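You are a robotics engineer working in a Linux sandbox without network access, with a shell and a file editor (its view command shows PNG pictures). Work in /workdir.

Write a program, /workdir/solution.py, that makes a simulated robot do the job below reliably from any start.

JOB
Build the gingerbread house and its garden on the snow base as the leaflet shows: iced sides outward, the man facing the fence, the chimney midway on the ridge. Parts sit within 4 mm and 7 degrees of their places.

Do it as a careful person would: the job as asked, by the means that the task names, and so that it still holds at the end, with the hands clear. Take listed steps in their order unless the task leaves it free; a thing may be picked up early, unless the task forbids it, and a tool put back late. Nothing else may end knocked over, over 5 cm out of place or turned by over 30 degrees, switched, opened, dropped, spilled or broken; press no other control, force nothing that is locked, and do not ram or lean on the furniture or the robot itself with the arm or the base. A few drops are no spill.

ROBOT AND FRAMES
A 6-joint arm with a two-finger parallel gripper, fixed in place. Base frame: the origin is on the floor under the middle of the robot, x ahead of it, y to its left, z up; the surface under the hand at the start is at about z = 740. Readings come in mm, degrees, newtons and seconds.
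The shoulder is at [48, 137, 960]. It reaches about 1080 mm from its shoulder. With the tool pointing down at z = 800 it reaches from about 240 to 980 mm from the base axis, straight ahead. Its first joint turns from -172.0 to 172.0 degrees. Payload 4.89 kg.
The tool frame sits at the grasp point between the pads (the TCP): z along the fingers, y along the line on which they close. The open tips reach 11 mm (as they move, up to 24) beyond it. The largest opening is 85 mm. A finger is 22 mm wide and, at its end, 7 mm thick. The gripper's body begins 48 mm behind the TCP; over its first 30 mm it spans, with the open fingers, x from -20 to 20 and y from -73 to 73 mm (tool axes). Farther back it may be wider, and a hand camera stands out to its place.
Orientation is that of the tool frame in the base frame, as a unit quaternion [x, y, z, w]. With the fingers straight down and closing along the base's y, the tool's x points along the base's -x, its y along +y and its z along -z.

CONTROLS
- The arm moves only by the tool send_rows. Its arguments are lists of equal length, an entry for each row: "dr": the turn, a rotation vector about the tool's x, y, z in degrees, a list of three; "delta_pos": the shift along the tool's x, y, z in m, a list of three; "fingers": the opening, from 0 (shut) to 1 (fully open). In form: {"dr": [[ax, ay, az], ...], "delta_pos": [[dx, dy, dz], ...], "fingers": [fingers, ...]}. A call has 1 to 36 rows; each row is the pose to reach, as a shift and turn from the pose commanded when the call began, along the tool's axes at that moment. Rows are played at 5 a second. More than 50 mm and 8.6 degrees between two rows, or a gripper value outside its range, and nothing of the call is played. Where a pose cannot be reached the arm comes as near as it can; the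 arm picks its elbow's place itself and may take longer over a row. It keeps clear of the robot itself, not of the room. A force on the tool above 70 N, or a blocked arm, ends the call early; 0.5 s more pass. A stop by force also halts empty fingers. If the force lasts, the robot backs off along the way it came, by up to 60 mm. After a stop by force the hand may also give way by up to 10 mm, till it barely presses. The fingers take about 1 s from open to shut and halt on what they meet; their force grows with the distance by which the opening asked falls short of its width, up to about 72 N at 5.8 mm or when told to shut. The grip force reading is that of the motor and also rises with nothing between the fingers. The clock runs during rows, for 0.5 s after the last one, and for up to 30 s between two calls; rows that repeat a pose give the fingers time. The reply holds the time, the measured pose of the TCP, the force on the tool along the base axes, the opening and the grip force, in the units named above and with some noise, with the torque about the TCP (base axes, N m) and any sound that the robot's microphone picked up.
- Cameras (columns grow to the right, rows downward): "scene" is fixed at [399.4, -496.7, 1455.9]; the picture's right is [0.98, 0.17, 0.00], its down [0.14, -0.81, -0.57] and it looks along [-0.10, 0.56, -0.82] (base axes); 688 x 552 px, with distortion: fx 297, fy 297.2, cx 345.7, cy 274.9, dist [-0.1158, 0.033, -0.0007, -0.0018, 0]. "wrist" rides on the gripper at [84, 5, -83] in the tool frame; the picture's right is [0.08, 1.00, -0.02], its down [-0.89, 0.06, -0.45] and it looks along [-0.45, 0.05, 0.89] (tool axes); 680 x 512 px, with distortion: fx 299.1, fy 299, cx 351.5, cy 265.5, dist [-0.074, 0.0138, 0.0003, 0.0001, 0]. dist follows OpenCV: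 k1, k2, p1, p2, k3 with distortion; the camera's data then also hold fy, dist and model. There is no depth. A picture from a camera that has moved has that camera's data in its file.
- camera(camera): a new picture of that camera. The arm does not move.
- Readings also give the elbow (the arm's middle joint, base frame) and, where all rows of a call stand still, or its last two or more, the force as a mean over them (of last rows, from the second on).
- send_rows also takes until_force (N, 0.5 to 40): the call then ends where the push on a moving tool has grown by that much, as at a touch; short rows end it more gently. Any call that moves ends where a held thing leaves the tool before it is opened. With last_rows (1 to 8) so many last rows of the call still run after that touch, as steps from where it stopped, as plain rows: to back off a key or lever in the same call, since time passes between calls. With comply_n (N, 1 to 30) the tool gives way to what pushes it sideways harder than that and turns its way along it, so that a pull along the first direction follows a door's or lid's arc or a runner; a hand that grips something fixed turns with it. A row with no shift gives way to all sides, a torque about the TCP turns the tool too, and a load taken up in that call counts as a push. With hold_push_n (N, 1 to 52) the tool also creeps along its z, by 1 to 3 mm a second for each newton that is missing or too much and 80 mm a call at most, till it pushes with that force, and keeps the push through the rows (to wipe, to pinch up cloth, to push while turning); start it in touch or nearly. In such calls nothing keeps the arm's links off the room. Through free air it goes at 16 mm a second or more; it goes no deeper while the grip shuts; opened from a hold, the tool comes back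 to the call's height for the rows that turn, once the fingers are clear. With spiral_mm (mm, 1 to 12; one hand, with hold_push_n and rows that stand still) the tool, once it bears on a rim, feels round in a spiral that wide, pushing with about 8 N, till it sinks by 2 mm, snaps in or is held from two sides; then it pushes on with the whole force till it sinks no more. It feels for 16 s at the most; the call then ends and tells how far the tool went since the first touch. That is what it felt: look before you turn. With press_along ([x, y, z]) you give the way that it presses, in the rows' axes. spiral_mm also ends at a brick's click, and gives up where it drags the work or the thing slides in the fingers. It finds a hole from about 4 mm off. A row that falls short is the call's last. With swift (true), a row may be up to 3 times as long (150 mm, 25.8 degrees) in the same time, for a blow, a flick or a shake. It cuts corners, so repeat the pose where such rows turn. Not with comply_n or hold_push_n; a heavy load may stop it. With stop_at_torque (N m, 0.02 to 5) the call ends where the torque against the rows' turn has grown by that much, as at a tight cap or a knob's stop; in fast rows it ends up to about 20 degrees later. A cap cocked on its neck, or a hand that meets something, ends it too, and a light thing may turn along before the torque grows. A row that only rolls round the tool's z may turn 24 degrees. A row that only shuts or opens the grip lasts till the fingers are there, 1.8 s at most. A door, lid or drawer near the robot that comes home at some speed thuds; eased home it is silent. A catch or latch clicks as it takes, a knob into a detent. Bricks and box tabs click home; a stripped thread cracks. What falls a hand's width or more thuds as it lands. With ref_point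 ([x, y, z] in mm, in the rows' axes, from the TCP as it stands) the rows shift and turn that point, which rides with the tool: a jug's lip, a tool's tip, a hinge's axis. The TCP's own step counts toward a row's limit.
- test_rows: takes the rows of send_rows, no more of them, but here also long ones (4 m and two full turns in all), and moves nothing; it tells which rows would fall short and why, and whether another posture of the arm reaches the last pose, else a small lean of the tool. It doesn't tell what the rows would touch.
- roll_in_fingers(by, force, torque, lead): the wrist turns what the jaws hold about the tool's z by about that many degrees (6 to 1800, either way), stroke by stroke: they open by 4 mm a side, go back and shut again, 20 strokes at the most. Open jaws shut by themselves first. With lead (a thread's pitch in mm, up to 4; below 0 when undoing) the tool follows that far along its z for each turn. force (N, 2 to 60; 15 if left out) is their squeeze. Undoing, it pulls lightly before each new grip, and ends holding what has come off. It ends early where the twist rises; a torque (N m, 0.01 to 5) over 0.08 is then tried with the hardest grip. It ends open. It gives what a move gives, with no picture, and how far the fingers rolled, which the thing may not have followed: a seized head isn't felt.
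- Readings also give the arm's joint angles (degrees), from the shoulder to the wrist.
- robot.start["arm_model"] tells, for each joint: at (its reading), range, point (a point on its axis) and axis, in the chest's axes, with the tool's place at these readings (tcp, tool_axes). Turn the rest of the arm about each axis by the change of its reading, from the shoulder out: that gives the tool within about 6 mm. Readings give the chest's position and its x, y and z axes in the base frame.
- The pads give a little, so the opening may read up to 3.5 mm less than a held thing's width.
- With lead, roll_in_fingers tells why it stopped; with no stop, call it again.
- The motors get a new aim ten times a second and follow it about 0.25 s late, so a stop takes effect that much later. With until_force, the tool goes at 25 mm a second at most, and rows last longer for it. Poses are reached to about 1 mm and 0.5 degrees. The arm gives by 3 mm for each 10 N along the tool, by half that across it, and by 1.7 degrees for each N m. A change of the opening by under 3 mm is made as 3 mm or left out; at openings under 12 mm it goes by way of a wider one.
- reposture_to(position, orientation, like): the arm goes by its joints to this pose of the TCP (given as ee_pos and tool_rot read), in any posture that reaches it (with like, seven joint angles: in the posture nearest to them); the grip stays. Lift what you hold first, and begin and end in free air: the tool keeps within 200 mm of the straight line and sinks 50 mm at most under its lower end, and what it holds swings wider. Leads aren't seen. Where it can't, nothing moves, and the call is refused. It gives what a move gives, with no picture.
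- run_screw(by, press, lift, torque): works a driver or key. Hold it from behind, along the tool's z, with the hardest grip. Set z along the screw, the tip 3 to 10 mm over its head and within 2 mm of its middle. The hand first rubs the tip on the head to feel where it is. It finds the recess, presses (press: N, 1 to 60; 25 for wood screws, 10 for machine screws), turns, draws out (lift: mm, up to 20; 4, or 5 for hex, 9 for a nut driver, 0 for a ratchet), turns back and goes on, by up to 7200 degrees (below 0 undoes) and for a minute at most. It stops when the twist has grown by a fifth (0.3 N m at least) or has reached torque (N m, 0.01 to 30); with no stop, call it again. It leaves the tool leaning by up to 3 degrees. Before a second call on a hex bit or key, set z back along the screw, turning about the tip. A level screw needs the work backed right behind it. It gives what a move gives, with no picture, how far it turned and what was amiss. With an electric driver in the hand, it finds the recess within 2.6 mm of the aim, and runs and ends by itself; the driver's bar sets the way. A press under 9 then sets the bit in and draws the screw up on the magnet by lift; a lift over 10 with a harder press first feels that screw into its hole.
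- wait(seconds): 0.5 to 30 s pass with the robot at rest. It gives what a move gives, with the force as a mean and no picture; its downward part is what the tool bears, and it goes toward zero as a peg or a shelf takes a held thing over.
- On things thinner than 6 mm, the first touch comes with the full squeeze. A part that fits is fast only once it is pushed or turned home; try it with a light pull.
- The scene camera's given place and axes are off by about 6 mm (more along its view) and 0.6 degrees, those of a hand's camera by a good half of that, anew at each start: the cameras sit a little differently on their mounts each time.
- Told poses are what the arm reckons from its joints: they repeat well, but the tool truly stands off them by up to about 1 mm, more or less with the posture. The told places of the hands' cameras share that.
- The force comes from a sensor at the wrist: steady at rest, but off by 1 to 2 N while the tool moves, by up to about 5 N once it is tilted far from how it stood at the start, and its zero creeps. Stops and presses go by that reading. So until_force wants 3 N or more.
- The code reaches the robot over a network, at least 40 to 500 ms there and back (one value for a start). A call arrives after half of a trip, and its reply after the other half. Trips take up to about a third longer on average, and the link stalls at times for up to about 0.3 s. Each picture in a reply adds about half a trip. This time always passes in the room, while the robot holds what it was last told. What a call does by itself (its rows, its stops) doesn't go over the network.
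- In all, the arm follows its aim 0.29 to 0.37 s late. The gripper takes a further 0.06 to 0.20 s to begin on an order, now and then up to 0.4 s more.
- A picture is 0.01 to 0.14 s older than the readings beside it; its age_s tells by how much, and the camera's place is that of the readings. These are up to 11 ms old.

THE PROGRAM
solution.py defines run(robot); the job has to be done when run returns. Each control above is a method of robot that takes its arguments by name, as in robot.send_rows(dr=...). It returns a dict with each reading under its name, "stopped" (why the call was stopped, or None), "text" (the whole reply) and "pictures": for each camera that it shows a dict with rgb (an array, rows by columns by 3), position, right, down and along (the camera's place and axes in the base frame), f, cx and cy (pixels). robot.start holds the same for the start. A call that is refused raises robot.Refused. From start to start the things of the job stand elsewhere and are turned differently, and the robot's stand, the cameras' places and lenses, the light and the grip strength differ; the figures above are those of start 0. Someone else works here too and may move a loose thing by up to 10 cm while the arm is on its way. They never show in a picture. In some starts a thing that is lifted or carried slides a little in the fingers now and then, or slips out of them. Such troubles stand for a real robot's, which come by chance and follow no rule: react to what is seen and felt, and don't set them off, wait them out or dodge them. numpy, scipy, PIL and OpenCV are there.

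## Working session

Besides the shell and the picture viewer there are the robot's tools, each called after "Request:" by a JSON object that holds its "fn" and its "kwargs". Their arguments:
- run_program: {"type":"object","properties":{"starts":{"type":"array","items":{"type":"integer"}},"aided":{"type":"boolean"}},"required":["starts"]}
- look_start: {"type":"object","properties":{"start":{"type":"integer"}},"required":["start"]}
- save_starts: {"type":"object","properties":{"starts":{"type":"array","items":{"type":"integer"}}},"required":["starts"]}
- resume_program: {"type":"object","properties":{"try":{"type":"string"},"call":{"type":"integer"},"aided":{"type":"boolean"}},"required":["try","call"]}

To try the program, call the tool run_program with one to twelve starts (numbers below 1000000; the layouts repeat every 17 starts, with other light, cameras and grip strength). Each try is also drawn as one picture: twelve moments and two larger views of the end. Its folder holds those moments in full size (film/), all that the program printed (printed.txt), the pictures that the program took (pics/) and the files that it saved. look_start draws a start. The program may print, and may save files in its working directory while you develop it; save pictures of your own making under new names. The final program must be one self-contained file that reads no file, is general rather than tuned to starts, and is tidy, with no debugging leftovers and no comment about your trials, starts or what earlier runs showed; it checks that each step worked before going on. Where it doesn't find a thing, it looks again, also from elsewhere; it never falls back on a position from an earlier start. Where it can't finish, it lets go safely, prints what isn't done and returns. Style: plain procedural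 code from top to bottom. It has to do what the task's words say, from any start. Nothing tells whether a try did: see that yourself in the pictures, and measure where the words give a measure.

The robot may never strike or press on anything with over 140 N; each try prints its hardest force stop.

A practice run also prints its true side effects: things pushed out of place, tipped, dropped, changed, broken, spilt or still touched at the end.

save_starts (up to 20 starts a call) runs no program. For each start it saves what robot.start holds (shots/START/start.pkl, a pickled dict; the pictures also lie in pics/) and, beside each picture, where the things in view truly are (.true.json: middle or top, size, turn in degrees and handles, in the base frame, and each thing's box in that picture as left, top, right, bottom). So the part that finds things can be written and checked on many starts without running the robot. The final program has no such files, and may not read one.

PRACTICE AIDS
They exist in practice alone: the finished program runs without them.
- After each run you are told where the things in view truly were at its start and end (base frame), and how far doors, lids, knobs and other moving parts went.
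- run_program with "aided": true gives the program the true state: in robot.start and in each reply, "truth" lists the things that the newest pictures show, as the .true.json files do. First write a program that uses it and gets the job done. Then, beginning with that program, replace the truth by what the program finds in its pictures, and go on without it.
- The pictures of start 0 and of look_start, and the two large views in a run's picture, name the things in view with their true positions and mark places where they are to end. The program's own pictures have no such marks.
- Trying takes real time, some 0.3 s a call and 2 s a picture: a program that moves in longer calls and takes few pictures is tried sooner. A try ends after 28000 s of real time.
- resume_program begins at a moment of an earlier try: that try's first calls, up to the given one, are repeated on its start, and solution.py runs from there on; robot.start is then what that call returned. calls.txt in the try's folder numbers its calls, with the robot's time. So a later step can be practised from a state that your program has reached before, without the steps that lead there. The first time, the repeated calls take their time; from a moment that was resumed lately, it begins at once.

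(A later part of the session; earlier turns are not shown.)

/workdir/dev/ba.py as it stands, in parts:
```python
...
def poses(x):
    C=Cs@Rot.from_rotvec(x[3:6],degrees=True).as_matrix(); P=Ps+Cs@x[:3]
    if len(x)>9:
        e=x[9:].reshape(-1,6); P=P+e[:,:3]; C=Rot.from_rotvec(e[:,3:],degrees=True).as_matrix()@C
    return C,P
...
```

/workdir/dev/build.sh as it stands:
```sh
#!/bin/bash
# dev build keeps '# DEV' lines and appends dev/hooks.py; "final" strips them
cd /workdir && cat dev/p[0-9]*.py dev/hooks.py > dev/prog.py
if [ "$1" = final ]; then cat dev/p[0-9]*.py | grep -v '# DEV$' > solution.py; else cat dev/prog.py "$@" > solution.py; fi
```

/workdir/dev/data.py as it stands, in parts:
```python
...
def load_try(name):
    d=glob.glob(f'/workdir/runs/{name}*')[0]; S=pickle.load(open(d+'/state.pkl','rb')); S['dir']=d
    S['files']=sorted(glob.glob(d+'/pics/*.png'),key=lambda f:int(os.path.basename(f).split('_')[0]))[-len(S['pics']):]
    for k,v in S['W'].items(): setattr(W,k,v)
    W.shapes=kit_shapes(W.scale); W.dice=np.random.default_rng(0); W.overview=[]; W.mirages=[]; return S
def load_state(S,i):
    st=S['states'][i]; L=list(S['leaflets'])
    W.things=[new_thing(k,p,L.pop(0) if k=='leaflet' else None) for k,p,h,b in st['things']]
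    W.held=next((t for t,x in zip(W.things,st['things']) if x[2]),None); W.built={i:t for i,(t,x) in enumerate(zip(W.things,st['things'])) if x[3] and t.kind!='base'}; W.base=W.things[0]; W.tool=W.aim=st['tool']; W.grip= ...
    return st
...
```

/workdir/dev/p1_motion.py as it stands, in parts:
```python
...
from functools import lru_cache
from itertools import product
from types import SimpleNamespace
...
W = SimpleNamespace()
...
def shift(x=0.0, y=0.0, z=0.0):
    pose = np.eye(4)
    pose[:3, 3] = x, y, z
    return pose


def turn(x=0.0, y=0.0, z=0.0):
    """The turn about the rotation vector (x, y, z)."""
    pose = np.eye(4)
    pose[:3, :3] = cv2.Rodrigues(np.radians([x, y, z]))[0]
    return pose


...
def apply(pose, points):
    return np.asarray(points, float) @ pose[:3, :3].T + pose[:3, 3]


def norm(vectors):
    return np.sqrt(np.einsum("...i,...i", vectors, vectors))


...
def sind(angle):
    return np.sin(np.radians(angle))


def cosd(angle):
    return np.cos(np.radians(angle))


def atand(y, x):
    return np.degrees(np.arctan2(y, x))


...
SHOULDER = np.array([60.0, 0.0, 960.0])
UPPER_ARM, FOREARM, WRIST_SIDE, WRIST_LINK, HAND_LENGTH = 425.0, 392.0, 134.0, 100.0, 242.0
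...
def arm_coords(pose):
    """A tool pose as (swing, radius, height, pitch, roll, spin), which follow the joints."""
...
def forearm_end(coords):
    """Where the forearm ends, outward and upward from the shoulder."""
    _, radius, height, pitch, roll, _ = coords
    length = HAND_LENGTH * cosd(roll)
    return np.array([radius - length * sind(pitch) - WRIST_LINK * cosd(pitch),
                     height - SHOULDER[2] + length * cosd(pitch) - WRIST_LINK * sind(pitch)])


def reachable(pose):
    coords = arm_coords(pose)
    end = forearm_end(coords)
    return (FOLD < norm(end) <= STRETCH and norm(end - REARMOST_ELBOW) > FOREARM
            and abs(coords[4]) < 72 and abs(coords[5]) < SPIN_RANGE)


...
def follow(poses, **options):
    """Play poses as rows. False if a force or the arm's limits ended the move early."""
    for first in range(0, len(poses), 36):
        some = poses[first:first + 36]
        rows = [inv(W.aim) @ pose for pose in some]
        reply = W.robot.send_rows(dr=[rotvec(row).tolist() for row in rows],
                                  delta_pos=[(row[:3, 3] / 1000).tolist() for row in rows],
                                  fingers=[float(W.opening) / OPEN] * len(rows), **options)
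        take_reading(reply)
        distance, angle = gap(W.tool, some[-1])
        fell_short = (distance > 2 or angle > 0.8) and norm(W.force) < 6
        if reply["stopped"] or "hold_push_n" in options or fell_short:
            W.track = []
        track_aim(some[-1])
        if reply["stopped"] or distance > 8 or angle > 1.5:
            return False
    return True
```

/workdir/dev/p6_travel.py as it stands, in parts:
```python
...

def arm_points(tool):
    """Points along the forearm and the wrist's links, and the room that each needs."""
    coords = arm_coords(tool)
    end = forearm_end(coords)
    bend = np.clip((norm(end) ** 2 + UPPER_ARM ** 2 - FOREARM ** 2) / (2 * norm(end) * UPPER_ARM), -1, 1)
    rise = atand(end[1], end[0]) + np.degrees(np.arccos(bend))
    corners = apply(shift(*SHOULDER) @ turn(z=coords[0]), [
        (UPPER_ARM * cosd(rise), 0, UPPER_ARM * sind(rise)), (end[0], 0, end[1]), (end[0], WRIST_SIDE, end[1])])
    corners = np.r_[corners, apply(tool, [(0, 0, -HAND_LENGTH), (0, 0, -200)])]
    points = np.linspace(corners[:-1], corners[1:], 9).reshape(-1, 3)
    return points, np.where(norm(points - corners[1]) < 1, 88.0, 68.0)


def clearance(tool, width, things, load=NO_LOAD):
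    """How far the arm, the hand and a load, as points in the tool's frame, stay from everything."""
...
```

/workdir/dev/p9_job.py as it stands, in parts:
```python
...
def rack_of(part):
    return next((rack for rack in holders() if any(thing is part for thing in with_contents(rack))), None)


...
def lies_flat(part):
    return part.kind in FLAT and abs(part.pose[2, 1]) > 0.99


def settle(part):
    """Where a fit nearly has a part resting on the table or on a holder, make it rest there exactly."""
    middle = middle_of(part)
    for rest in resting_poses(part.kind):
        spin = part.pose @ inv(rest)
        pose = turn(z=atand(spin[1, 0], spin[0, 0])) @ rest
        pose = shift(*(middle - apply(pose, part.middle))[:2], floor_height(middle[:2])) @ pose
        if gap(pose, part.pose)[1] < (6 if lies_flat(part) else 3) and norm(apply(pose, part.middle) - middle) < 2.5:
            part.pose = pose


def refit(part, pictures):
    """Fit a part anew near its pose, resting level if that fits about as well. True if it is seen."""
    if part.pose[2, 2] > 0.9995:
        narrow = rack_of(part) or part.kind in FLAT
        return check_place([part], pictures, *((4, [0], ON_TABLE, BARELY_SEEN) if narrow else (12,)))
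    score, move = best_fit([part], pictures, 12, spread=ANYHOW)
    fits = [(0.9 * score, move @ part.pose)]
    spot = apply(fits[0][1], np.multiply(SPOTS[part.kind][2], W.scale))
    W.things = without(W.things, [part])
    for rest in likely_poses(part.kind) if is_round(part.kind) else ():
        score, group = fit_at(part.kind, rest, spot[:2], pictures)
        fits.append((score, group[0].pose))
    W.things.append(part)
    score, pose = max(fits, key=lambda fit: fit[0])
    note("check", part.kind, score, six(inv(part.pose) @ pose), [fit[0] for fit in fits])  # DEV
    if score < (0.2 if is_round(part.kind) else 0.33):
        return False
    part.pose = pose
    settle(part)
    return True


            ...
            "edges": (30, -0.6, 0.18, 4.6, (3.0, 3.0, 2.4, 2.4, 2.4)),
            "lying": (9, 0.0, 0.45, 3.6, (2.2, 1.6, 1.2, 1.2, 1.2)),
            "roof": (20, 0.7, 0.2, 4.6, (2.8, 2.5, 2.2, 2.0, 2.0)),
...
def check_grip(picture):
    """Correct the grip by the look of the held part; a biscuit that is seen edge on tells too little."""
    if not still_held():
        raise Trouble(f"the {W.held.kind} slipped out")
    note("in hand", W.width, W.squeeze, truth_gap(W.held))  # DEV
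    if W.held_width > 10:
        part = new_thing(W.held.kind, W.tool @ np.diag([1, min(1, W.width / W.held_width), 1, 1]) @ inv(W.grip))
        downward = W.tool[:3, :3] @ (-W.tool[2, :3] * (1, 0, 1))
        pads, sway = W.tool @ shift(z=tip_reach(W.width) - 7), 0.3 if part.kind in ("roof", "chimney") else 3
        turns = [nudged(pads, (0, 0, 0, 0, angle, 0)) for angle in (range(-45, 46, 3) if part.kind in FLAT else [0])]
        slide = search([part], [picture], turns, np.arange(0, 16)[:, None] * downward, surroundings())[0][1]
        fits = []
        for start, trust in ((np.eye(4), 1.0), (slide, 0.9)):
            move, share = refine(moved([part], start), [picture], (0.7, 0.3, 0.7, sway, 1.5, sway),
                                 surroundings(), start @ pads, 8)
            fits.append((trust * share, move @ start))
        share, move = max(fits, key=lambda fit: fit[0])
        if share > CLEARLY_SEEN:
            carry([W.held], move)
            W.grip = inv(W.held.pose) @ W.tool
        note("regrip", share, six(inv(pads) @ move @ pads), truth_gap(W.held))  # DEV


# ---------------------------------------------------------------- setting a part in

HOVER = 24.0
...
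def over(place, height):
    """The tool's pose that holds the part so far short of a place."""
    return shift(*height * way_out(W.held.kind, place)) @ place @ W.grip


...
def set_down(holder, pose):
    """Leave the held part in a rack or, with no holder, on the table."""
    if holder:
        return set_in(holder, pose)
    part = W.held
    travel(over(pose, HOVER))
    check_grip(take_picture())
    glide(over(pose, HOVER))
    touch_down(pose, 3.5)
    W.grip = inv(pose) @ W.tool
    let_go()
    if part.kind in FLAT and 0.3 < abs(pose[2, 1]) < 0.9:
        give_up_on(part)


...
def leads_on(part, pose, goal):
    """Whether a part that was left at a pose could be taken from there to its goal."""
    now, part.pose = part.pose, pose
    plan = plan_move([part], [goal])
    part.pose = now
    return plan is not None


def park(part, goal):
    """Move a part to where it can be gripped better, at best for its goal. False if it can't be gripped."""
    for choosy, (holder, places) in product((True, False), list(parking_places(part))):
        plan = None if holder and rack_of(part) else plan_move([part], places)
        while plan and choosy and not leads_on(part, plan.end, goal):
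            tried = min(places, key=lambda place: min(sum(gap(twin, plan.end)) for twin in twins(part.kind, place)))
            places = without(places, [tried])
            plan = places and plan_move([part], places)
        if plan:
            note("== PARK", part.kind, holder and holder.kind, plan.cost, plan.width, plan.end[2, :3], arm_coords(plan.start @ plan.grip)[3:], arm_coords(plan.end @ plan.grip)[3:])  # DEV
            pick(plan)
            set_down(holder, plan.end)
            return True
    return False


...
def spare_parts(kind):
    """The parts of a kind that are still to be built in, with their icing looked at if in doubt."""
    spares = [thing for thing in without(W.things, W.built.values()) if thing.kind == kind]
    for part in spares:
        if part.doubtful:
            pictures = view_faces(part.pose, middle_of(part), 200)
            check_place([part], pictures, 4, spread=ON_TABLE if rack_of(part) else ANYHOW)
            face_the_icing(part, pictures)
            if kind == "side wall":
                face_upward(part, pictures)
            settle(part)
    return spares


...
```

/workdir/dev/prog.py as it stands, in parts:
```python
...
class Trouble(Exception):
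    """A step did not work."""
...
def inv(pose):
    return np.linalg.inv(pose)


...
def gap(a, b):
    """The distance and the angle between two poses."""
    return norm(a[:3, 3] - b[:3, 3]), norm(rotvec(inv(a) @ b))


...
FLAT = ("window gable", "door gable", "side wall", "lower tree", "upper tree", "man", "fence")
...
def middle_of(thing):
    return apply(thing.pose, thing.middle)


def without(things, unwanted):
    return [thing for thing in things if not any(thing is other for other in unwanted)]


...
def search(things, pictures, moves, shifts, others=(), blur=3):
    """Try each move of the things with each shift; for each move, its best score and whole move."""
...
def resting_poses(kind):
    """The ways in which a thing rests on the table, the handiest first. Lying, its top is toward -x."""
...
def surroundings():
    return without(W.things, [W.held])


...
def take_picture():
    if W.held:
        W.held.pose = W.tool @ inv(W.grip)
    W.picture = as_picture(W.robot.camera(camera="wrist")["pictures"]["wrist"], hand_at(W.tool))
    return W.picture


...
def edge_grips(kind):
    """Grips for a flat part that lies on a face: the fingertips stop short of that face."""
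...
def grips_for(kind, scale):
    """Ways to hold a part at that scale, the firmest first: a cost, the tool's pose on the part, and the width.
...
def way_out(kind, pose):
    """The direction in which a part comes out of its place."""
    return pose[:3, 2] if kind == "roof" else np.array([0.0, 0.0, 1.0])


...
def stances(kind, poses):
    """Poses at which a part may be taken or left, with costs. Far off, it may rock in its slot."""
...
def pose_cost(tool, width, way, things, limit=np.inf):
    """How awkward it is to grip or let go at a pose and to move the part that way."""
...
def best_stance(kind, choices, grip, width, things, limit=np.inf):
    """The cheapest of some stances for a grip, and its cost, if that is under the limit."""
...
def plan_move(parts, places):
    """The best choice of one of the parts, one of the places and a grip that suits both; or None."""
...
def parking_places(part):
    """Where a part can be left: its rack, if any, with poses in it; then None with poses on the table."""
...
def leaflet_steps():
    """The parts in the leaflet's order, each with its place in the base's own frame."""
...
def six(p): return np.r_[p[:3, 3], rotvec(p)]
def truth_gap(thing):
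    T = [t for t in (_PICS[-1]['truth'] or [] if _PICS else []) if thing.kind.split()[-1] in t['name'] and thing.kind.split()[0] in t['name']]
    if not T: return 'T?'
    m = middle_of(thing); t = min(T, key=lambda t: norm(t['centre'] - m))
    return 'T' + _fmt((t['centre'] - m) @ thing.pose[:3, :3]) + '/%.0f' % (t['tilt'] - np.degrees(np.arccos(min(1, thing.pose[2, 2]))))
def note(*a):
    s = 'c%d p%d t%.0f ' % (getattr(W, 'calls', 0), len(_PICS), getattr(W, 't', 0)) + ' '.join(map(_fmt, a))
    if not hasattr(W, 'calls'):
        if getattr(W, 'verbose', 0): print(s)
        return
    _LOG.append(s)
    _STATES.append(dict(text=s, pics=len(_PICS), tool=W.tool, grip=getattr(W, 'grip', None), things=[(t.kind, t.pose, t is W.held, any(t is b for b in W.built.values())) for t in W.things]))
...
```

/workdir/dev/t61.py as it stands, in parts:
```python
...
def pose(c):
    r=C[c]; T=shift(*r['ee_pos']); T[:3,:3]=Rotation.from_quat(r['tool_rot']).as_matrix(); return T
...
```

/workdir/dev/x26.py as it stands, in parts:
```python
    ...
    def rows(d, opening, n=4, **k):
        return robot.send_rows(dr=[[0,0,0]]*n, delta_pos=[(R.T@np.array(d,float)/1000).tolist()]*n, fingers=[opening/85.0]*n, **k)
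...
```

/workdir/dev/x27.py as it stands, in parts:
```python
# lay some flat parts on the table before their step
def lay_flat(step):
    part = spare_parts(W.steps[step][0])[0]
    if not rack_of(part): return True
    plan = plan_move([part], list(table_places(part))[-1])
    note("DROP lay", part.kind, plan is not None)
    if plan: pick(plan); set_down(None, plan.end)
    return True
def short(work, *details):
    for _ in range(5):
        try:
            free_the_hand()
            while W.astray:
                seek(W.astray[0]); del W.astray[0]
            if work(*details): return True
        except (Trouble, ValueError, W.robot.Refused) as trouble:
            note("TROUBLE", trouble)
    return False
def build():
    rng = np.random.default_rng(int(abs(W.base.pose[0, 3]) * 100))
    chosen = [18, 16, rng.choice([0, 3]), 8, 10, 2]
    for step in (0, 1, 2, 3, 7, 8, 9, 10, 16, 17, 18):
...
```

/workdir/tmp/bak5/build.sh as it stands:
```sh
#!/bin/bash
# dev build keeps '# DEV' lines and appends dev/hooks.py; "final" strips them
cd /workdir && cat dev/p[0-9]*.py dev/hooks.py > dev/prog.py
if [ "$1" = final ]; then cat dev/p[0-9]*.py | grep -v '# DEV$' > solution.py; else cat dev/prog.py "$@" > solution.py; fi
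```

```bash
cd /workdir && python3 - <<'E'
def sub(f,a,b):
    s=open(f).read(); assert s.count(a)==1,(f,a,s.count(a)); open(f,'w').write(s.replace(a,b))
P1='dev/p1_motion.py';P6='dev/p6_travel.py';P9='dev/p9_job.py'
body='''def arm_points(tool):
    """Points along the forearm and the wrist's links, and the room that each needs."""
    coords = arm_coords(tool)
    end = forearm_end(coords)
    bend = np.clip((norm(end) ** 2 + UPPER_ARM ** 2 - FOREARM ** 2) / (2 * norm(end) * UPPER_ARM), -1, 1)
    rise = atand(end[1], end[0]) + np.degrees(np.arccos(bend))
    corners = apply(shift(*SHOULDER) @ turn(z=coords[0]), [
        (UPPER_ARM * cosd(rise), 0, UPPER_ARM * sind(rise)), (end[0], 0, end[1]), (end[0], WRIST_SIDE, end[1])])
    corners = np.r_[corners, apply(tool, [(0, 0, -HAND_LENGTH), (0, 0, -200)])]
    points = np.linspace(corners[:-1], corners[1:], 9).reshape(-1, 3)
    return points, np.where(norm(points - corners[1]) < 1, 88.0, 68.0)


'''
sub(P6,body,'')
sub(P1,'def reachable(pose):',body+'''def arm_room(tool):
    """How far the arm's links could still sink toward the table."""
    points, room = arm_points(tool)
    return (points[:, 2] - room).min() - W.table


def reachable(pose):''')
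sub(P1,'from itertools import product','from itertools import product, takewhile')
sub(P1,'''    """Play poses as rows. False if a force or the arm's limits ended the move early."""
    for first in range(0, len(poses), 36):
        some = poses[first:first + 36]
''','''    """Play poses as rows, as far as they keep the arm off the table. False if the move ended early."""
    least = min(-3, arm_room(W.aim) - 0.1)
    safe = list(takewhile(lambda pose: arm_room(pose) > least, poses))
    for first in range(0, len(safe), 36):
        some = safe[first:first + 36]
''')
sub(P1,'''            return False
    return True
''','''            return False
    return len(safe) == len(poses)
''')
sub(P9,'(9, 0.0, 0.45, 3.6, (2.2, 1.6, 1.2, 1.2, 1.2))','(9, 0.0, 0.45, 3.6, (2.8, 2.7, 1.2, 1.2, 1.2))')
E
grep -n "check_grip" dev/p*.py | grep -v prog; dev/build.sh; cd dev; cat > t74.py <<'E'
from data import *
import time
for name,c in (('054_start304','c258'),('054_start299','c201'),('054_start299','c321')):
    S=load_try(name); i=[k for k,s in enumerate(S['states']) if s['text'].startswith(c+' ') and ('DRAG' in s['text'] or '==' in s['text'])][0]
    st=load_state(S,i); part=[t for t in W.things if t.kind=='side wall' and abs(t.pose[2,1])>.9][0]; W.steps=leaflet_steps(); W.width=W.opening=85
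    goal=W.base.pose@W.steps[2][1]
    print(name,c,W.scale,middle_of(part),part.pose[:3,:3].round(1).tolist(),'edge grips',len(list(edge_grips('side wall'))))
    things=without(W.things,[part])
    G=[(f,g,w) for f,g,w in grips_for('side wall',W.scale) if w>10]
    print('  clear',[round(float(clearance(part.pose@g,min(85,w+8),things)),1) for f,g,w in G][::2])
    print('  takeable',sum(best_stance('side wall',stances('side wall',[part.pose]),g,w,things)[0] is not None for f,g,w in G),len(G))
    for holder,places in parking_places(part):
        plan=plan_move([part],places)
        print('  ',holder and holder.kind,places[0][2,:3],places[0][:2,3],plan and (round(plan.cost,1),leads_on(part,plan.end,goal)))
E
python3 t74.py
```

```text
dev/p9_job.py:310:def check_grip(picture):
dev/p9_job.py:385:        check_grip(take_picture())
dev/p9_job.py:497:        check_grip(picture)
dev/p9_job.py:516:    check_grip(take_picture())
054_start304 c258 1.0622659271968597 [514.85 249.71 745.5 ] [[-0.8, 0.0, 0.6], [-0.6, -0.0, -0.8], [0.0, -1.0, 0.0]] edge grips 36
  clear [-338.6, -358.1, -341.7, -293.2, -254.9, 0.1, 0.5, 0.8, 0.5, 0.1, -339.7, -358.9, -341.9, -293.3, -255.0, -0.0, 0.4, 0.7, 0.4, -0.0, -337.0, -357.1, -341.6, -293.1, -254.8, 0.3, 0.6, 0.9, 0.6, 0.2, -303.5, -31.9, -304.7, -33.2, -301.6, -30.2]
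  takeable 0 72
   wall rack [0. 0. 1.] [709.56 601.94] None
   wall rack [ 1.  0. -0.] [711.53 564.92] None
   None [0. 0. 1.] [505.35 261.08] None
   None [1. 0. 0.] [542.01 254.86] None
   None [-1. -0.  0.] [542.01 254.86] None
   None [ 0. -1.  0.] [542.01 254.86] None
   None [-0.  1.  0.] [542.01 254.86] None
   None [ 0.   -0.71  0.71] [518.65 238.4 ] None
054_start299 c201 0.9497118923642982 [750.98 269.33 737.04] [[-0.4, -0.0, -0.9], [0.9, -0.0, -0.4], [-0.0, -1.0, 0.0]] edge grips 36
  clear [-276.1, -319.9, -345.4, -295.3, -256.3, 0.3, 0.6, 0.9, 0.6, 0.3, -279.9, -322.1, -345.3, -295.3, -256.2, 0.3, 0.7, 1.0, 0.7, 0.3, -272.4, -317.7, -345.5, -296.8, -256.3, -5.9, 0.6, 0.9, 0.6, 0.2, -213.1, -43.2, -219.5, -44.1, -207.0, -27.6]
  takeable 2 72
   wall rack [-0.  0.  1.] [739.54 545.21] None
   wall rack [1. 0. 0.] [734.78 512.28] None
   None [0. 0. 1.] [756.35 273.47] None
   None [1. 0. 0.] [787.86 262.89] None
   None [-1. -0.  0.] [787.86 262.89] None
   None [ 0. -1.  0.] [787.86 262.89] (np.float64(15.8), False)
   None [-0.  1.  0.] [787.86 262.89] None
   None [ 0.   -0.71  0.71] [764.94 251.59] (np.float64(15.6), True)
054_start299 c321 0.9497118923642982 [758.78 267.89 736.89] [[-0.4, 0.0, -0.9], [0.9, -0.0, -0.4], [-0.0, -1.0, -0.0]] edge grips 36
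  clear [-272.6, -317.4, -344.1, -295.0, -255.7, 0.1, 0.5, 0.7, 0.5, 0.1, -276.2, -319.3, -343.9, -294.8, -255.5, 0.2, 0.6, 0.9, 0.6, 0.3, -269.2, -315.4, -344.3, -297.0, -255.9, -0.1, 0.3, 0.5, 0.3, -0.1, -208.2, -31.5, -214.1, -36.2, -206.4, -25.2]
  takeable 0 72
   wall rack [-0.  0.  1.] [739.57 545.14] None
   wall rack [1. 0. 0.] [734.85 512.08] None
   None [0. 0. 1.] [756.35 273.47] None
   None [1. 0. 0.] [787.86 262.89] None
   None [-1. -0.  0.] [787.86 262.89] None
   None [ 0. -1.  0.] [787.86 262.89] None
   None [-0.  1.  0.] [787.86 262.89] None
   None [ 0.   -0.71  0.71] [764.94 251.59] None
```

```bash
cd /workdir && python3 - <<'E'
def sub(f,a,b):
    s=open(f).read(); assert s.count(a)==1,(f,a,s.count(a)); open(f,'w').write(s.replace(a,b))
P9='dev/p9_job.py'
sub(P9,'''    middle = middle_of(part)
    for rest in resting_poses(part.kind):''','''    middle, leeway = middle_of(part), 6 if lies_flat(part) else 3
    for rest in resting_poses(part.kind):''')
sub(P9,'''        if gap(pose, part.pose)[1] < (6 if lies_flat(part) else 3) and norm(apply(pose, part.middle) - middle) < 2.5:''',
'''        if gap(pose, part.pose)[1] < leeway and -leeway < (middle - apply(pose, part.middle))[2] < 2.5:''')
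sub(P9,'''def settle(part):''','''def is_slanting(kind, pose):
    return kind in FLAT and 0.3 < abs(pose[2, 1]) < 0.9


def settle(part):''')
sub(P9,'''    if part.kind in FLAT and 0.3 < abs(pose[2, 1]) < 0.9:
        give_up_on''','''    if is_slanting(part.kind, pose):
        give_up_on''')
sub(P9,'''        plan = None if holder and rack_of(part) else plan_move([part], places)
''','''        pointless = rack_of(part) if holder else choosy and is_slanting(part.kind, places[0])
        plan = None if pointless else plan_move([part], places)
''')
sub(P9,'''def check_grip(picture):
    """Correct the grip by the look of the held part; a biscuit that is seen edge on tells too little."""''',
'''def check_grip(picture, place):
    """Correct the grip by the look of the held part, and make sure that it still suits the place.

    A biscuit that is seen edge on tells too little.
    """''')
sub(P9,'''        note("regrip", share, six(inv(pads) @ move @ pads), truth_gap(W.held))  # DEV
''','''        note("regrip", share, six(inv(pads) @ move @ pads), truth_gap(W.held))  # DEV
    if gap(W.aim, over(place, 0))[1] > 6 and np.isinf(
            pose_cost(over(place, 4), W.held_width, way_out(W.held.kind, place), surroundings())):
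        raise Trouble(f"the {W.held.kind} has turned too far in the fingers")
''')
s=open(P9).read()
s=s.replace('''    if W.held_width > 10:
        check_grip(take_picture())''','''    if W.held_width > 10:
        check_grip(take_picture(), place)''').replace('''        check_grip(picture)
''','''        check_grip(picture, holder.pose @ on_holder)
''').replace('''    check_grip(take_picture())
''','''    check_grip(take_picture(), pose)
''')
open(P9,'w').write(s)
E
grep -n "check_grip" dev/p9_job.py; dev/build.sh; cd dev; sed -i 's/^    goal=W.base/    settle(part); goal=W.base/' t74.py; python3 t74.py | grep -v clear; cd ..; grep -h regrip runs/04[028]_*/log.txt runs/037_*/log.txt | python3 -c "
import sys,re,numpy as np
a=[]
for l in sys.stdin:
    m=re.search(r'regrip (\S+) \[(.*?)\]',l); v=np.array(m[2].split(),float)
    if float(m[1])>.25: a.append(np.linalg.norm(v[3:]))
a=np.array(a); print(len(a),(a>6).sum(),np.sort(a)[-25:].round(0))"
```

```text
314:def check_grip(picture, place):
395:        check_grip(take_picture(), place)
507:        check_grip(picture, holder.pose @ on_holder)
526:    check_grip(take_picture(), pose)
054_start304 c258 1.0622659271968597 [514.85 249.71 748.3 ] [[-0.8, -0.0, 0.6], [-0.6, -0.0, -0.8], [0.0, -1.0, 0.0]] edge grips 36
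  takeable 25 72
   wall rack [0. 0. 1.] [709.56 601.94] None
   wall rack [ 1.  0. -0.] [711.53 564.92] (np.float64(11.2), True)
   None [0. 0. 1.] [505.35 261.08] None
   None [1. 0. 0.] [542.01 254.86] (np.float64(11.1), False)
   None [-1. -0.  0.] [542.01 254.86] (np.float64(11.2), True)
   None [ 0. -1.  0.] [542.01 254.86] (np.float64(10.1), False)
   None [-0.  1.  0.] [542.01 254.86] None
   None [ 0.   -0.71  0.71] [518.65 238.4 ] (np.float64(9.7), True)
054_start299 c201 0.9497118923642982 [750.98 269.33 739.73] [[-0.4, -0.0, -0.9], [0.9, 0.0, -0.4], [0.0, -1.0, 0.0]] edge grips 36
  takeable 27 72
   wall rack [-0.  0.  1.] [739.54 545.21] None
   wall rack [1. 0. 0.] [734.78 512.28] (np.float64(11.2), True)
   None [0. 0. 1.] [756.35 273.47] None
   None [1. 0. 0.] [787.86 262.89] (np.float64(11.2), False)
   None [-1. -0.  0.] [787.86 262.89] None
   None [ 0. -1.  0.] [787.86 262.89] (np.float64(10.2), False)
   None [-0.  1.  0.] [787.86 262.89] None
   None [ 0.   -0.71  0.71] [764.94 251.59] (np.float64(9.7), False)
054_start299 c321 0.9497118923642982 [758.78 267.89 739.73] [[-0.4, -0.0, -0.9], [0.9, 0.0, -0.4], [0.0, -1.0, 0.0]] edge grips 36
  takeable 29 72
   wall rack [-0.  0.  1.] [739.57 545.14] None
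   wall rack [1. 0. 0.] [734.85 512.08] (np.float64(11.2), True)
   None [0. 0. 1.] [756.35 273.47] None
   None [1. 0. 0.] [787.86 262.89] (np.float64(11.2), False)
   None [-1. -0.  0.] [787.86 262.89] None
   None [ 0. -1.  0.] [787.86 262.89] (np.float64(10.2), False)
   None [-0.  1.  0.] [787.86 262.89] None
   None [ 0.   -0.71  0.71] [764.94 251.59] (np.float64(9.7), False)
456 0 [2. 2. 2. 2. 2. 2. 2. 2. 3. 3. 3. 3. 3. 3. 3. 3. 3. 3. 3. 3. 3. 3. 4. 4.
 4.]
```

```bash
cd /workdir && dev/build.sh dev/x27.py; python3 -c "import ast;ast.parse(open('solution.py').read())"
```

```text
(no output)
```

Request:
{"fn": "run_program", "kwargs": {"starts": [299,304,298,291], "aided": true}}

```text
start 299: the program ran to its end; ended at 3509 s after 1608 calls; force stops 0; side effects: house crown0 broken; picture: runs/055_start299/film.png
truly, at the start (base frame, mm): snow base middle [522.0, 331.0, 744.0], turned -108.0 degrees; window gable middle [847.0, 530.0, 795.0], turned 82.0 degrees; door gable middle [811.0, 535.0, 795.0], turned 82.0 degrees; side wall middle [775.0, 540.0, 773.0], turned 82.0 degrees; roof panel middle [473.0, 601.0, 746.0], turned 64.0 degrees; lower tree half middle [824.0, 70.0, 774.0], turned 75.0 degrees; upper tree half middle [801.0, -12.0, 773.0], turned -105.0 degrees; biscuit fence middle [754.0, 89.0, 760.0], turned 75.0 degrees; cake pop middle [651.0, -131.0, 743.0], turned 53.0 degrees; side wall middle [740.0, 545.0, 773.0], turned 82.0 degrees; roof panel middle [594.0, 15.0, 746.0], turned -103.0 degrees; lower tree half middle [789.0, 80.0, 774.0], turned 75.0 degrees; upper tree half middle [766.0, -2.0, 773.0], turned -105.0 degrees; biscuit fence middle [720.0, 99.0, 760.0], turned 75.0 degrees;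 cake pop middle [426.0, 48.0, 743.0], turned 147.0 degrees; gingerbread man middle [732.0, 7.0, 774.0], turned 75.0 degrees
truly, at the end (base frame, mm): snow base middle [522.0, 331.0, 744.0], turned -108.0 degrees; window gable middle [615.0, 300.0, 797.0], turned 72.0 degrees; door gable middle [515.0, 333.0, 797.0], turned -108.0 degrees; side wall middle [550.0, 270.0, 774.0], turned -18.0 degrees; roof panel middle [473.0, 601.0, 746.0], turned 64.0 degrees; lower tree half middle [699.0, 247.0, 738.0], turned 21.0 degrees; upper tree half middle [533.0, 220.0, 786.0], turned -18.0 degrees; biscuit fence middle [413.0, 309.0, 762.0], turned 72.0 degrees; cake pop middle [651.0, -131.0, 743.0], turned 53.0 degrees; side wall middle [580.0, 363.0, 774.0], turned 162.0 degrees; roof panel middle [594.0, 15.0, 746.0], turned -103.0 degrees; lower tree half middle [598.0, 414.0, 775.0], turned 72.0 degrees; upper tree half middle [598.0, 414.0, 792.0], turned -18.0 degrees; biscuit fence middle [447.0, 414.0, 762.0], turned 72.0 degrees; cake pop middle [426.0, 48.0, 743.0], turned 147.0 degrees; gingerbread man middle [449.0, 267.0, 776.0], turned -108.0 degrees
given up lower tree
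given up upper tree
The house and its garden are built.
real 3857 cpu 412 troubles 13

start 304: the program ran to its end; ended at 1707 s after 877 calls; force stops 0; side effects: none; picture: runs/055_start304/film.png
truly, at the start (base frame, mm): snow base middle [729.0, 337.0, 754.0], turned -74.0 degrees; window gable middle [789.0, 606.0, 811.0], turned 93.0 degrees; door gable middle [829.0, 608.0, 811.0], turned 93.0 degrees; side wall middle [749.0, 604.0, 786.0], turned 93.0 degrees; roof panel middle [611.0, 593.0, 756.0], turned -99.0 degrees; lower tree half middle [868.0, 119.0, 787.0], turned -84.0 degrees; upper tree half middle [875.0, 24.0, 786.0], turned -86.0 degrees; biscuit fence middle [788.0, 113.0, 772.0], turned 94.0 degrees; cake pop middle [712.0, -77.0, 753.0], turned 67.0 degrees; side wall middle [709.0, 602.0, 786.0], turned 93.0 degrees; roof panel middle [504.0, 72.0, 756.0], turned 28.0 degrees; lower tree half middle [828.0, 116.0, 787.0], turned 94.0 degrees; upper tree half middle [835.0, 21.0, 786.0], turned -86.0 degrees; biscuit fence middle [748.0, 110.0, 772.0], turned 94.0 degrees; cake pop middle [655.0, -21.0, 753.0], turned 101.0 degrees; gingerbread man middle [795.0, 18.0, 788.0], turned 94.0 degrees
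truly, at the end (base frame, mm): snow base middle [729.0, 337.0, 754.0], turned -74.0 degrees; window gable middle [833.0, 367.0, 814.0], turned 106.0 degrees; door gable middle [721.0, 336.0, 814.0], turned -74.0 degrees; side wall middle [792.0, 298.0, 788.0], turned 16.0 degrees; roof panel middle [611.0, 593.0, 756.0], turned -99.0 degrees; lower tree half middle [746.0, 461.0, 789.0], turned -74.0 degrees; upper tree half middle [809.0, 240.0, 807.0], turned 16.0 degrees; biscuit fence middle [608.0, 367.0, 774.0], turned 106.0 degrees; cake pop middle [712.0, -77.0, 753.0], turned 67.0 degrees; side wall middle [762.0, 404.0, 788.0], turned -164.0 degrees; roof panel middle [504.0, 72.0, 756.0], turned 28.0 degrees; lower tree half middle [809.0, 241.0, 789.0], turned 106.0 degrees; upper tree half middle [746.0, 461.0, 807.0], turned 16.0 degrees; biscuit fence middle [641.0, 249.0, 774.0], turned -75.0 degrees; cake pop middle [655.0, -21.0, 753.0], turned 101.0 degrees; gingerbread man middle [701.0, 232.0, 790.0], turned -74.0 degrees
The house and its garden are built.
real 1732 cpu 185 troubles 0

start 298: the program ran to its end; ended at 2030 s after 1058 calls; force stops 0; side effects: none; picture: runs/055_start298/film.png
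truly, at the start (base frame, mm): snow base middle [691.0, 259.0, 741.0], turned -78.0 degrees; window gable middle [831.0, 504.0, 792.0], turned 56.0 degrees; door gable middle [801.0, 524.0, 792.0], turned 56.0 degrees; side wall middle [771.0, 543.0, 769.0], turned 56.0 degrees; roof panel middle [604.0, 485.0, 743.0], turned -110.0 degrees; lower tree half middle [812.0, 16.0, 770.0], turned 92.0 degrees; upper tree half middle [814.0, -69.0, 769.0], turned -88.0 degrees; biscuit fence middle [740.0, 14.0, 757.0], turned 92.0 degrees; cake pop middle [881.0, -160.0, 740.0], turned 90.0 degrees; side wall middle [742.0, 563.0, 769.0], turned -124.0 degrees; roof panel middle [594.0, -129.0, 743.0], turned 103.0 degrees; lower tree half middle [776.0, 15.0, 770.0], turned 92.0 degrees; upper tree half middle [779.0, -70.0, 769.0], turned -88.0 degrees; biscuit fence middle [704.0, 13.0, 757.0], turned 92.0 degrees; cake pop middle [826.0, -189.0, 740.0], turned -152.0 degrees; gingerbread man middle [743.0, -71.0, 771.0], turned 92.0 degrees
truly, at the end (base frame, mm): snow base middle [689.0, 260.0, 741.0], turned -78.0 degrees; window gable middle [783.0, 280.0, 794.0], turned 102.0 degrees; door gable middle [682.0, 259.0, 794.0], turned -78.0 degrees; side wall middle [743.0, 222.0, 771.0], turned 12.0 degrees; roof panel middle [604.0, 485.0, 743.0], turned -110.0 degrees; lower tree half middle [711.0, 369.0, 772.0], turned 102.0 degrees; upper tree half middle [711.0, 369.0, 788.0], turned -168.0 degrees; biscuit fence middle [583.0, 293.0, 759.0], turned 102.0 degrees; cake pop middle [881.0, -160.0, 740.0], turned 90.0 degrees; side wall middle [723.0, 317.0, 771.0], turned -168.0 degrees; roof panel middle [594.0, -129.0, 743.0], turned 103.0 degrees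; lower tree half middle [755.0, 170.0, 772.0], turned 102.0 degrees; upper tree half middle [755.0, 170.0, 788.0], turned -168.0 degrees; biscuit fence middle [606.0, 186.0, 759.0], turned 102.0 degrees; cake pop middle [826.0, -189.0, 740.0], turned -152.0 degrees; gingerbread man middle [658.0, 169.0, 773.0], turned -78.0 degrees
The house and its garden are built.
real 2077 cpu 200 troubles 0

start 291: the program ran to its end; ended at 3123 s after 1528 calls; force stops 0; side effects: house back broken; picture: runs/055_start291/film.png
truly, at the start (base frame, mm): snow base middle [586.0, 346.0, 750.0], turned -70.0 degrees; window gable middle [704.0, 643.0, 807.0], turned -82.0 degrees; door gable middle [743.0, 648.0, 807.0], turned -82.0 degrees; side wall middle [664.0, 637.0, 781.0], turned 98.0 degrees; roof panel middle [529.0, 636.0, 752.0], turned -84.0 degrees; lower tree half middle [767.0, 148.0, 782.0], turned 94.0 degrees; upper tree half middle [774.0, 54.0, 781.0], turned -86.0 degrees; biscuit fence middle [687.0, 142.0, 768.0], turned 94.0 degrees; cake pop middle [568.0, 31.0, 748.0], turned 156.0 degrees; side wall middle [625.0, 632.0, 781.0], turned 98.0 degrees; roof panel middle [424.0, 62.0, 752.0], turned -34.0 degrees; lower tree half middle [727.0, 145.0, 782.0], turned 94.0 degrees; upper tree half middle [734.0, 51.0, 781.0], turned -86.0 degrees; biscuit fence middle [647.0, 139.0, 768.0], turned 94.0 degrees; cake pop middle [546.0, -61.0, 748.0], turned 22.0 degrees; gingerbread man middle [694.0, 48.0, 783.0], turned 94.0 degrees
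truly, at the end (base frame, mm): snow base middle [586.0, 347.0, 750.0], turned -69.0 degrees; window gable middle [685.0, 391.0, 809.0], turned 110.0 degrees; door gable middle [580.0, 344.0, 809.0], turned -69.0 degrees; side wall middle [653.0, 315.0, 783.0], turned 21.0 degrees; roof panel middle [531.0, 636.0, 752.0], turned -82.0 degrees; lower tree half middle [448.0, 552.0, 744.0], turned -123.0 degrees; upper tree half middle [674.0, 258.0, 796.0], turned 21.0 degrees; biscuit fence middle [465.0, 366.0, 770.0], turned 111.0 degrees; cake pop middle [568.0, 31.0, 748.0], turned 156.0 degrees; side wall middle [615.0, 416.0, 783.0], turned -159.0 degrees; roof panel middle [424.0, 62.0, 752.0], turned -34.0 degrees; lower tree half middle [594.0, 471.0, 784.0], turned 111.0 degrees; upper tree half middle [595.0, 471.0, 802.0], turned 21.0 degrees; biscuit fence middle [508.0, 253.0, 770.0], turned 111.0 degrees; cake pop middle [546.0, -61.0, 748.0], turned 22.0 degrees; gingerbread man middle [568.0, 241.0, 786.0], turned -69.0 degrees
given up lower tree
given up upper tree
The house and its garden are built.
real 3394 cpu 394 troubles 13
```

```bash
cd /workdir; grep -E "==|TROUBLE|FOUND|DRAG|DROP|REPLY|gripped" runs/055_start291/log.txt | cut -c1-150 | sed -n 1,62p; echo; awk '{c=substr($1,2)+0} c>=330&&/==|TROUBLE|FOUND|DRAG|DROP|REPLY|gripped/' runs/055_start299/log.txt | cut -c1-150 | sed -n 1,45p
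```

```text
c68 p35 t158 DROP lay window gable True
c79 p37 t180 gripped 7.36 7.20 5.20 [0.0 0.1 -0.2 -0.1 -0.1 0.0]
c116 p52 t266 FOUND window gable 0.53 [458.7 543.9 743.7 -81.8 -44.4 44.4] T[0.1 -0.3 -1.6]/0
c120 p54 t272 == PARK window gable wall rack 16.95 46.29 [0.0 0.0 1.0] [-15.5 -58.7 -72.1] [25.1 -17.0 31.8]
c139 p56 t304 REPLY stopped in row 4: the held thing left the tool; the commanded pose is  {} [-0.2 -0.3 1.0]
c149 p56 t318 TROUBLE the fingers did not get hold of the window gable
c186 p74 t413 FOUND window gable 0.43 [460.5 542.6 743.7 51.4 -91.8 -91.8] T[-2.9 0.3 -1.1]/0
c190 p76 t422 == PARK window gable None 12.34 46.29 [0.0 0.0 1.0] [4.0 -34.5 -89.9] [-14.5 -58.9 106.8]
c218 p78 t467 gripped 46.29 42.90 1.50 [-0.5 -0.8 1.2 0.0 -0.2 -0.1]
c232 p81 t508 == window gable 3.00 [0.0 0.0 79.1] [0.0 0.0 -12.6] [-0.2 0.1 90.7] 7.36
c243 p83 t527 gripped 7.36 7.20 4.40 [-0.1 -0.1 0.1 -0.1 0.2 0.3]
c267 p87 t572 == side wall 2.92 [0.0 0.0 35.2] [-0.1 -0.2 121.5] [-0.2 0.1 5.4] 7.36
c278 p89 t592 gripped 7.36 7.20 6.10 [0.1 -0.4 -0.5 -0.2 0.0 -0.2]
c302 p93 t640 DROP lay side wall True
c315 p95 t667 gripped 7.36 7.20 5.00 [-0.1 0.2 -0.9 0.1 -0.2 0.1]
c352 p110 t747 FOUND side wall 0.59 [433.6 600.2 743.7 -31.6 -108.9 108.9] T[-1.0 -0.3 -0.5]/0
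c356 p112 t755 == PARK side wall wall rack 11.10 73.64 [-1.0 -0.0 -0.0] [-23.0 39.8 56.4] [37.6 -26.4 30.1]
c375 p114 t793 gripped 73.64 72.00 2.40 [-0.5 -0.3 0.7 0.2 -0.1 -0.1]
c394 p116 t827 == side wall 6.74 [5.6 0.0 58.1] [16.0 42.6 113.2] [44.8 4.0 -3.8] 7.36
c405 p118 t847 gripped 7.36 7.20 3.60 [0.1 0.0 -0.3 -0.1 -0.1 -0.1]
c430 p122 t901 == door gable 4.64 [-6.5 0.0 79.0] [11.0 28.2 112.8] [-6.6 29.5 77.0] 7.36
c443 p124 t924 gripped 7.36 7.20 5.00 [-0.1 0.0 -0.8 -0.2 0.0 -0.0]
c467 p128 t971 == lower tree 1.97 [0.0 0.0 36.2] [-0.4 -0.1 86.0] [-0.1 0.1 100.2] 6.31
c487 p130 t1009 gripped 6.31 6.00 5.70 [0.2 -0.1 -1.0 0.1 0.2 -0.1]
c511 p134 t1057 DROP lay lower tree True
c520 p136 t1079 gripped 6.31 6.00 7.50 [0.0 0.5 -1.0 0.1 -0.2 -0.1]
c557 p151 t1159 FOUND lower tree 0.61 [448.7 551.0 743.1 -81.3 -45.8 45.8] T[0.2 -0.9 0.5]/0
c557 p151 t1159 == lower tree 17.58 [0.0 6.9 51.3] [-14.6 -58.9 -73.1] [29.5 5.8 -10.1] 34.29
c587 p153 t1208 TROUBLE the fingers did not get hold of the lower tree
c616 p167 t1269 FOUND lower tree 0.62 [453.0 546.9 743.1 -81.6 -45.1 45.1] T[0.9 -0.9 0.5]/0
c616 p167 t1269 == lower tree 17.58 [-0.0 -6.9 51.3] [-15.2 -58.8 -72.4] [29.4 5.9 -10.1] 34.29
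c646 p169 t1318 TROUBLE the fingers did not get hold of the lower tree
c675 p183 t1381 FOUND lower tree 0.60 [457.7 544.1 743.1 -81.7 -44.6 44.6] T[-0.1 -0.9 1.0]/0
c675 p183 t1381 == lower tree 17.58 [0.0 6.9 51.3] [-15.4 -58.8 -72.1] [29.4 5.9 -10.1] 34.29
c705 p185 t1431 TROUBLE the fingers did not get hold of the lower tree
c734 p199 t1495 FOUND lower tree 0.61 [462.2 540.9 743.1 -81.7 -44.6 44.6] T[0.4 -0.9 0.6]/0
c734 p199 t1495 == lower tree 17.58 [-0.0 -6.9 51.3] [-14.7 -58.9 -73.0] [29.6 5.7 -10.0] 34.29
c764 p201 t1546 TROUBLE the fingers did not get hold of the lower tree
c793 p215 t1608 FOUND lower tree 0.61 [466.8 538.6 743.1 -81.7 -44.8 44.8] T[0.4 -0.9 1.3]/0
c793 p215 t1608 == lower tree 17.58 [-0.0 -6.9 51.3] [-13.8 -59.0 -74.1] [29.4 5.8 -10.1] 34.29
c823 p217 t1657 TROUBLE the fingers did not get hold of the lower tree
c823 p217 t1657 TROUBLE GIVEN UP lower tree
c823 p217 t1657 == upper tree 4.22 [0.0 0.0 54.7] [-0.3 0.3 77.9] [-0.0 0.1 10.2] 6.31
c833 p219 t1685 gripped 6.31 6.00 6.10 [0.1 -0.3 -0.9 0.0 -0.3 -0.1]
c851 p223 t1735 DROP lay upper tree True
c860 p225 t1755 gripped 6.31 6.00 4.50 [-0.1 0.5 -0.4 0.1 0.1 0.0]
c913 p248 t1870 FOUND upper tree 0.51 [438.7 557.7 747.9 -81.6 -42.1 47.9] T[0.2 -1.0 0.8]/2
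c913 p248 t1870 == upper tree 10.21 [-0.0 -5.1 31.9] [-7.6 -42.9 -83.4] [-23.2 39.8 -123.7] 33.66
c925 p250 t1896 REPLY stopped in row 4: the held thing left the tool; the commanded pose is  {} [0.0 0.2 1.2]
c929 p250 t1901 gripped 33.66 33.60 2.90 [-3.3 0.1 2.7 -0.1 -0.0 0.2]
c955 p258 t1968 TROUBLE not seen home
c991 p276 t2051 FOUND upper tree 0.52 [672.9 244.6 758.0 -66.8 -12.0 18.0] T[0.5 -1.2 2.1]/3
c991 p276 t2051 == upper tree 9.68 [0.0 2.8 30.4] [0.6 -7.6 85.2] [-39.4 49.7 42.9] 33.66
c1060 p278 t2153 TROUBLE the fingers did not get hold of the upper tree
c1089 p292 t2219 FOUND upper tree 0.55 [681.1 241.4 761.0 -87.9 -23.0 23.0] T[0.7 -1.0 1.3]/0
c1089 p292 t2219 == PARK upper tree None 11.76 47.34 [-0.0 1.0 0.0] [0.0 0.0 72.3] [0.0 0.0 28.0]
c1111 p294 t2259 gripped 47.34 45.60 2.80 [-0.5 0.0 -0.1 -0.1 -0.2 -0.1]
c1119 p295 t2276 == upper tree 12.20 [-0.0 -3.9 13.0] [38.6 -25.2 28.1] [-23.0 39.8 56.4] 47.34
c1123 p297 t2282 TROUBLE the upper tree is not where it was
c1168 p319 t2385 FOUND upper tree 0.52 [450.7 583.1 746.6 -60.3 -80.6 87.0] T[-0.8 -2.0 0.3]/2
c1168 p319 t2385 == upper tree 10.39 [-0.0 -5.1 31.9] [35.4 -26.1 27.0] [-23.2 39.8 56.3] 33.66
c1184 p321 t2415 gripped 33.66 33.60 2.70 [2.0 0.8 1.8 -0.2 -0.0 0.1]

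c331 p106 t732 == side wall 6.13 [5.8 0.0 53.1] [21.9 40.2 123.9] [34.3 -31.2 37.3] 6.65
c350 p108 t765 gripped 6.65 6.40 4.80 [-0.2 -0.0 -0.8 -0.2 -0.1 0.1]
c374 p112 t816 == door gable 3.36 [6.8 0.0 73.0] [8.4 12.6 -57.3] [-10.8 -10.5 136.3] 6.65
c393 p114 t850 gripped 6.65 6.40 4.50 [-0.1 0.1 -0.8 0.0 0.1 0.0]
c417 p118 t902 == lower tree 1.71 [0.0 0.0 36.2] [-0.2 -0.0 100.9] [0.0 -0.0 134.5] 5.70
c426 p120 t920 gripped 5.70 5.20 8.00 [0.2 0.0 -0.4 0.1 -0.1 0.1]
c450 p124 t971 DROP lay lower tree True
c459 p126 t989 gripped 5.70 5.60 4.40 [-0.3 0.2 -1.1 -0.0 -0.2 -0.2]
c512 p149 t1099 FOUND lower tree 0.48 [746.3 300.1 739.2 -21.9 115.5 -115.5] T[0.3 1.2 1.3]/0
c512 p149 t1099 == PARK lower tree figure rack 11.92 42.76 [0.0 -0.0 1.0] [-22.3 40.2 57.6] [44.1 -10.0 10.0]
c542 p151 t1154 TROUBLE the fingers did not get hold of the lower tree
c587 p173 t1246 FOUND lower tree 0.47 [745.2 304.8 739.2 -20.9 116.2 -116.2] T[0.7 1.2 1.5]/0
c587 p173 t1246 == PARK lower tree figure rack 11.93 42.76 [0.0 0.0 1.0] [-21.3 40.6 59.1] [44.2 -10.0 10.0]
c617 p175 t1301 TROUBLE the fingers did not get hold of the lower tree
c662 p197 t1393 FOUND lower tree 0.47 [743.6 310.1 739.2 -20.3 116.5 -116.5] T[-0.2 1.2 2.1]/0
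c662 p197 t1393 == PARK lower tree figure rack 11.93 42.76 [-0.0 -0.0 1.0] [-20.5 41.0 60.4] [44.2 -9.9 10.0]
c692 p199 t1448 TROUBLE the fingers did not get hold of the lower tree
c737 p221 t1543 FOUND lower tree 0.48 [741.6 314.9 739.2 -21.5 115.8 -115.8] T[0.5 1.2 1.9]/0
c737 p221 t1543 == PARK lower tree figure rack 11.93 42.76 [0.0 0.0 1.0] [-21.1 40.7 59.4] [44.2 -9.9 10.0]
c767 p223 t1599 TROUBLE the fingers did not get hold of the lower tree
c812 p245 t1697 FOUND lower tree 0.48 [739.4 321.0 739.2 -21.9 115.6 -115.6] T[0.3 1.2 1.1]/0
c812 p245 t1697 == PARK lower tree figure rack 11.93 42.76 [0.0 0.0 1.0] [-21.0 40.8 59.6] [44.2 -9.9 10.0]
c842 p247 t1753 TROUBLE the fingers did not get hold of the lower tree
c842 p247 t1753 TROUBLE GIVEN UP lower tree
c842 p247 t1753 == upper tree 4.86 [0.0 0.0 50.6] [0.1 -0.0 94.2] [-0.1 -0.0 44.5] 5.70
c851 p249 t1776 gripped 5.70 5.60 4.20 [-0.2 0.1 -0.9 -0.0 -0.0 -0.1]
c868 p253 t1823 DROP lay upper tree True
c881 p255 t1850 gripped 5.70 5.60 4.50 [0.3 -0.3 -0.5 -0.2 0.2 0.2]
c934 p278 t1966 FOUND upper tree 0.39 [747.8 295.5 742.4 -19.0 110.3 -115.9] T[0.1 0.5 0.9]/3
c934 p278 t1966 == upper tree 10.24 [0.0 6.1 31.2] [-18.3 38.1 -123.0] [4.4 44.7 96.1] 30.41
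c947 p280 t1998 REPLY stopped in row 4: the held thing left the tool; the commanded pose is  {} [-2.0 -0.1 0.6]
c957 p280 t2013 gripped 30.41 28.80 2.60 [3.0 -0.2 2.4 -0.1 0.1 0.1]
c982 p288 t2082 TROUBLE not seen home
c1027 p310 t2188 FOUND upper tree 0.40 [531.7 218.5 748.8 -0.2 1.6 161.7] T[-0.3 0.1 4.0]/-1
c1027 p310 t2188 == upper tree 1.71 [0.0 0.0 24.9] [-0.3 -1.1 28.8] [0.2 -0.0 28.3] 5.70
c1036 p312 t2208 gripped 5.70 5.60 5.40 [-0.4 0.0 -0.8 -0.1 0.0 -0.1]
c1061 p320 t2269 TROUBLE not seen home
c1106 p342 t2387 FOUND upper tree 0.42 [532.8 218.8 748.6 -0.3 1.6 162.2] T[-0.0 -0.4 4.2]/-1
c1106 p342 t2387 == upper tree 1.71 [0.0 0.0 24.9] [-0.2 -1.1 28.4] [0.1 -0.1 28.3] 5.70
c1115 p344 t2407 gripped 5.70 5.60 4.40 [-0.0 0.2 -1.1 -0.1 0.1 -0.1]
c1140 p352 t2469 TROUBLE not seen home
c1185 p374 t2578 FOUND upper tree 0.40 [532.3 219.0 749.2 -0.2 1.4 161.8] T[0.4 -0.3 3.6]/-1
c1185 p374 t2578 == upper tree 1.71 [0.0 0.0 24.9] [-0.2 -1.0 28.7] [0.2 -0.1 28.3] 5.70
c1222 p376 t2643 gripped 5.70 5.20 7.20 [-0.3 -0.2 -0.3 0.0 -0.3 0.2]
c1247 p384 t2704 TROUBLE not seen home
```

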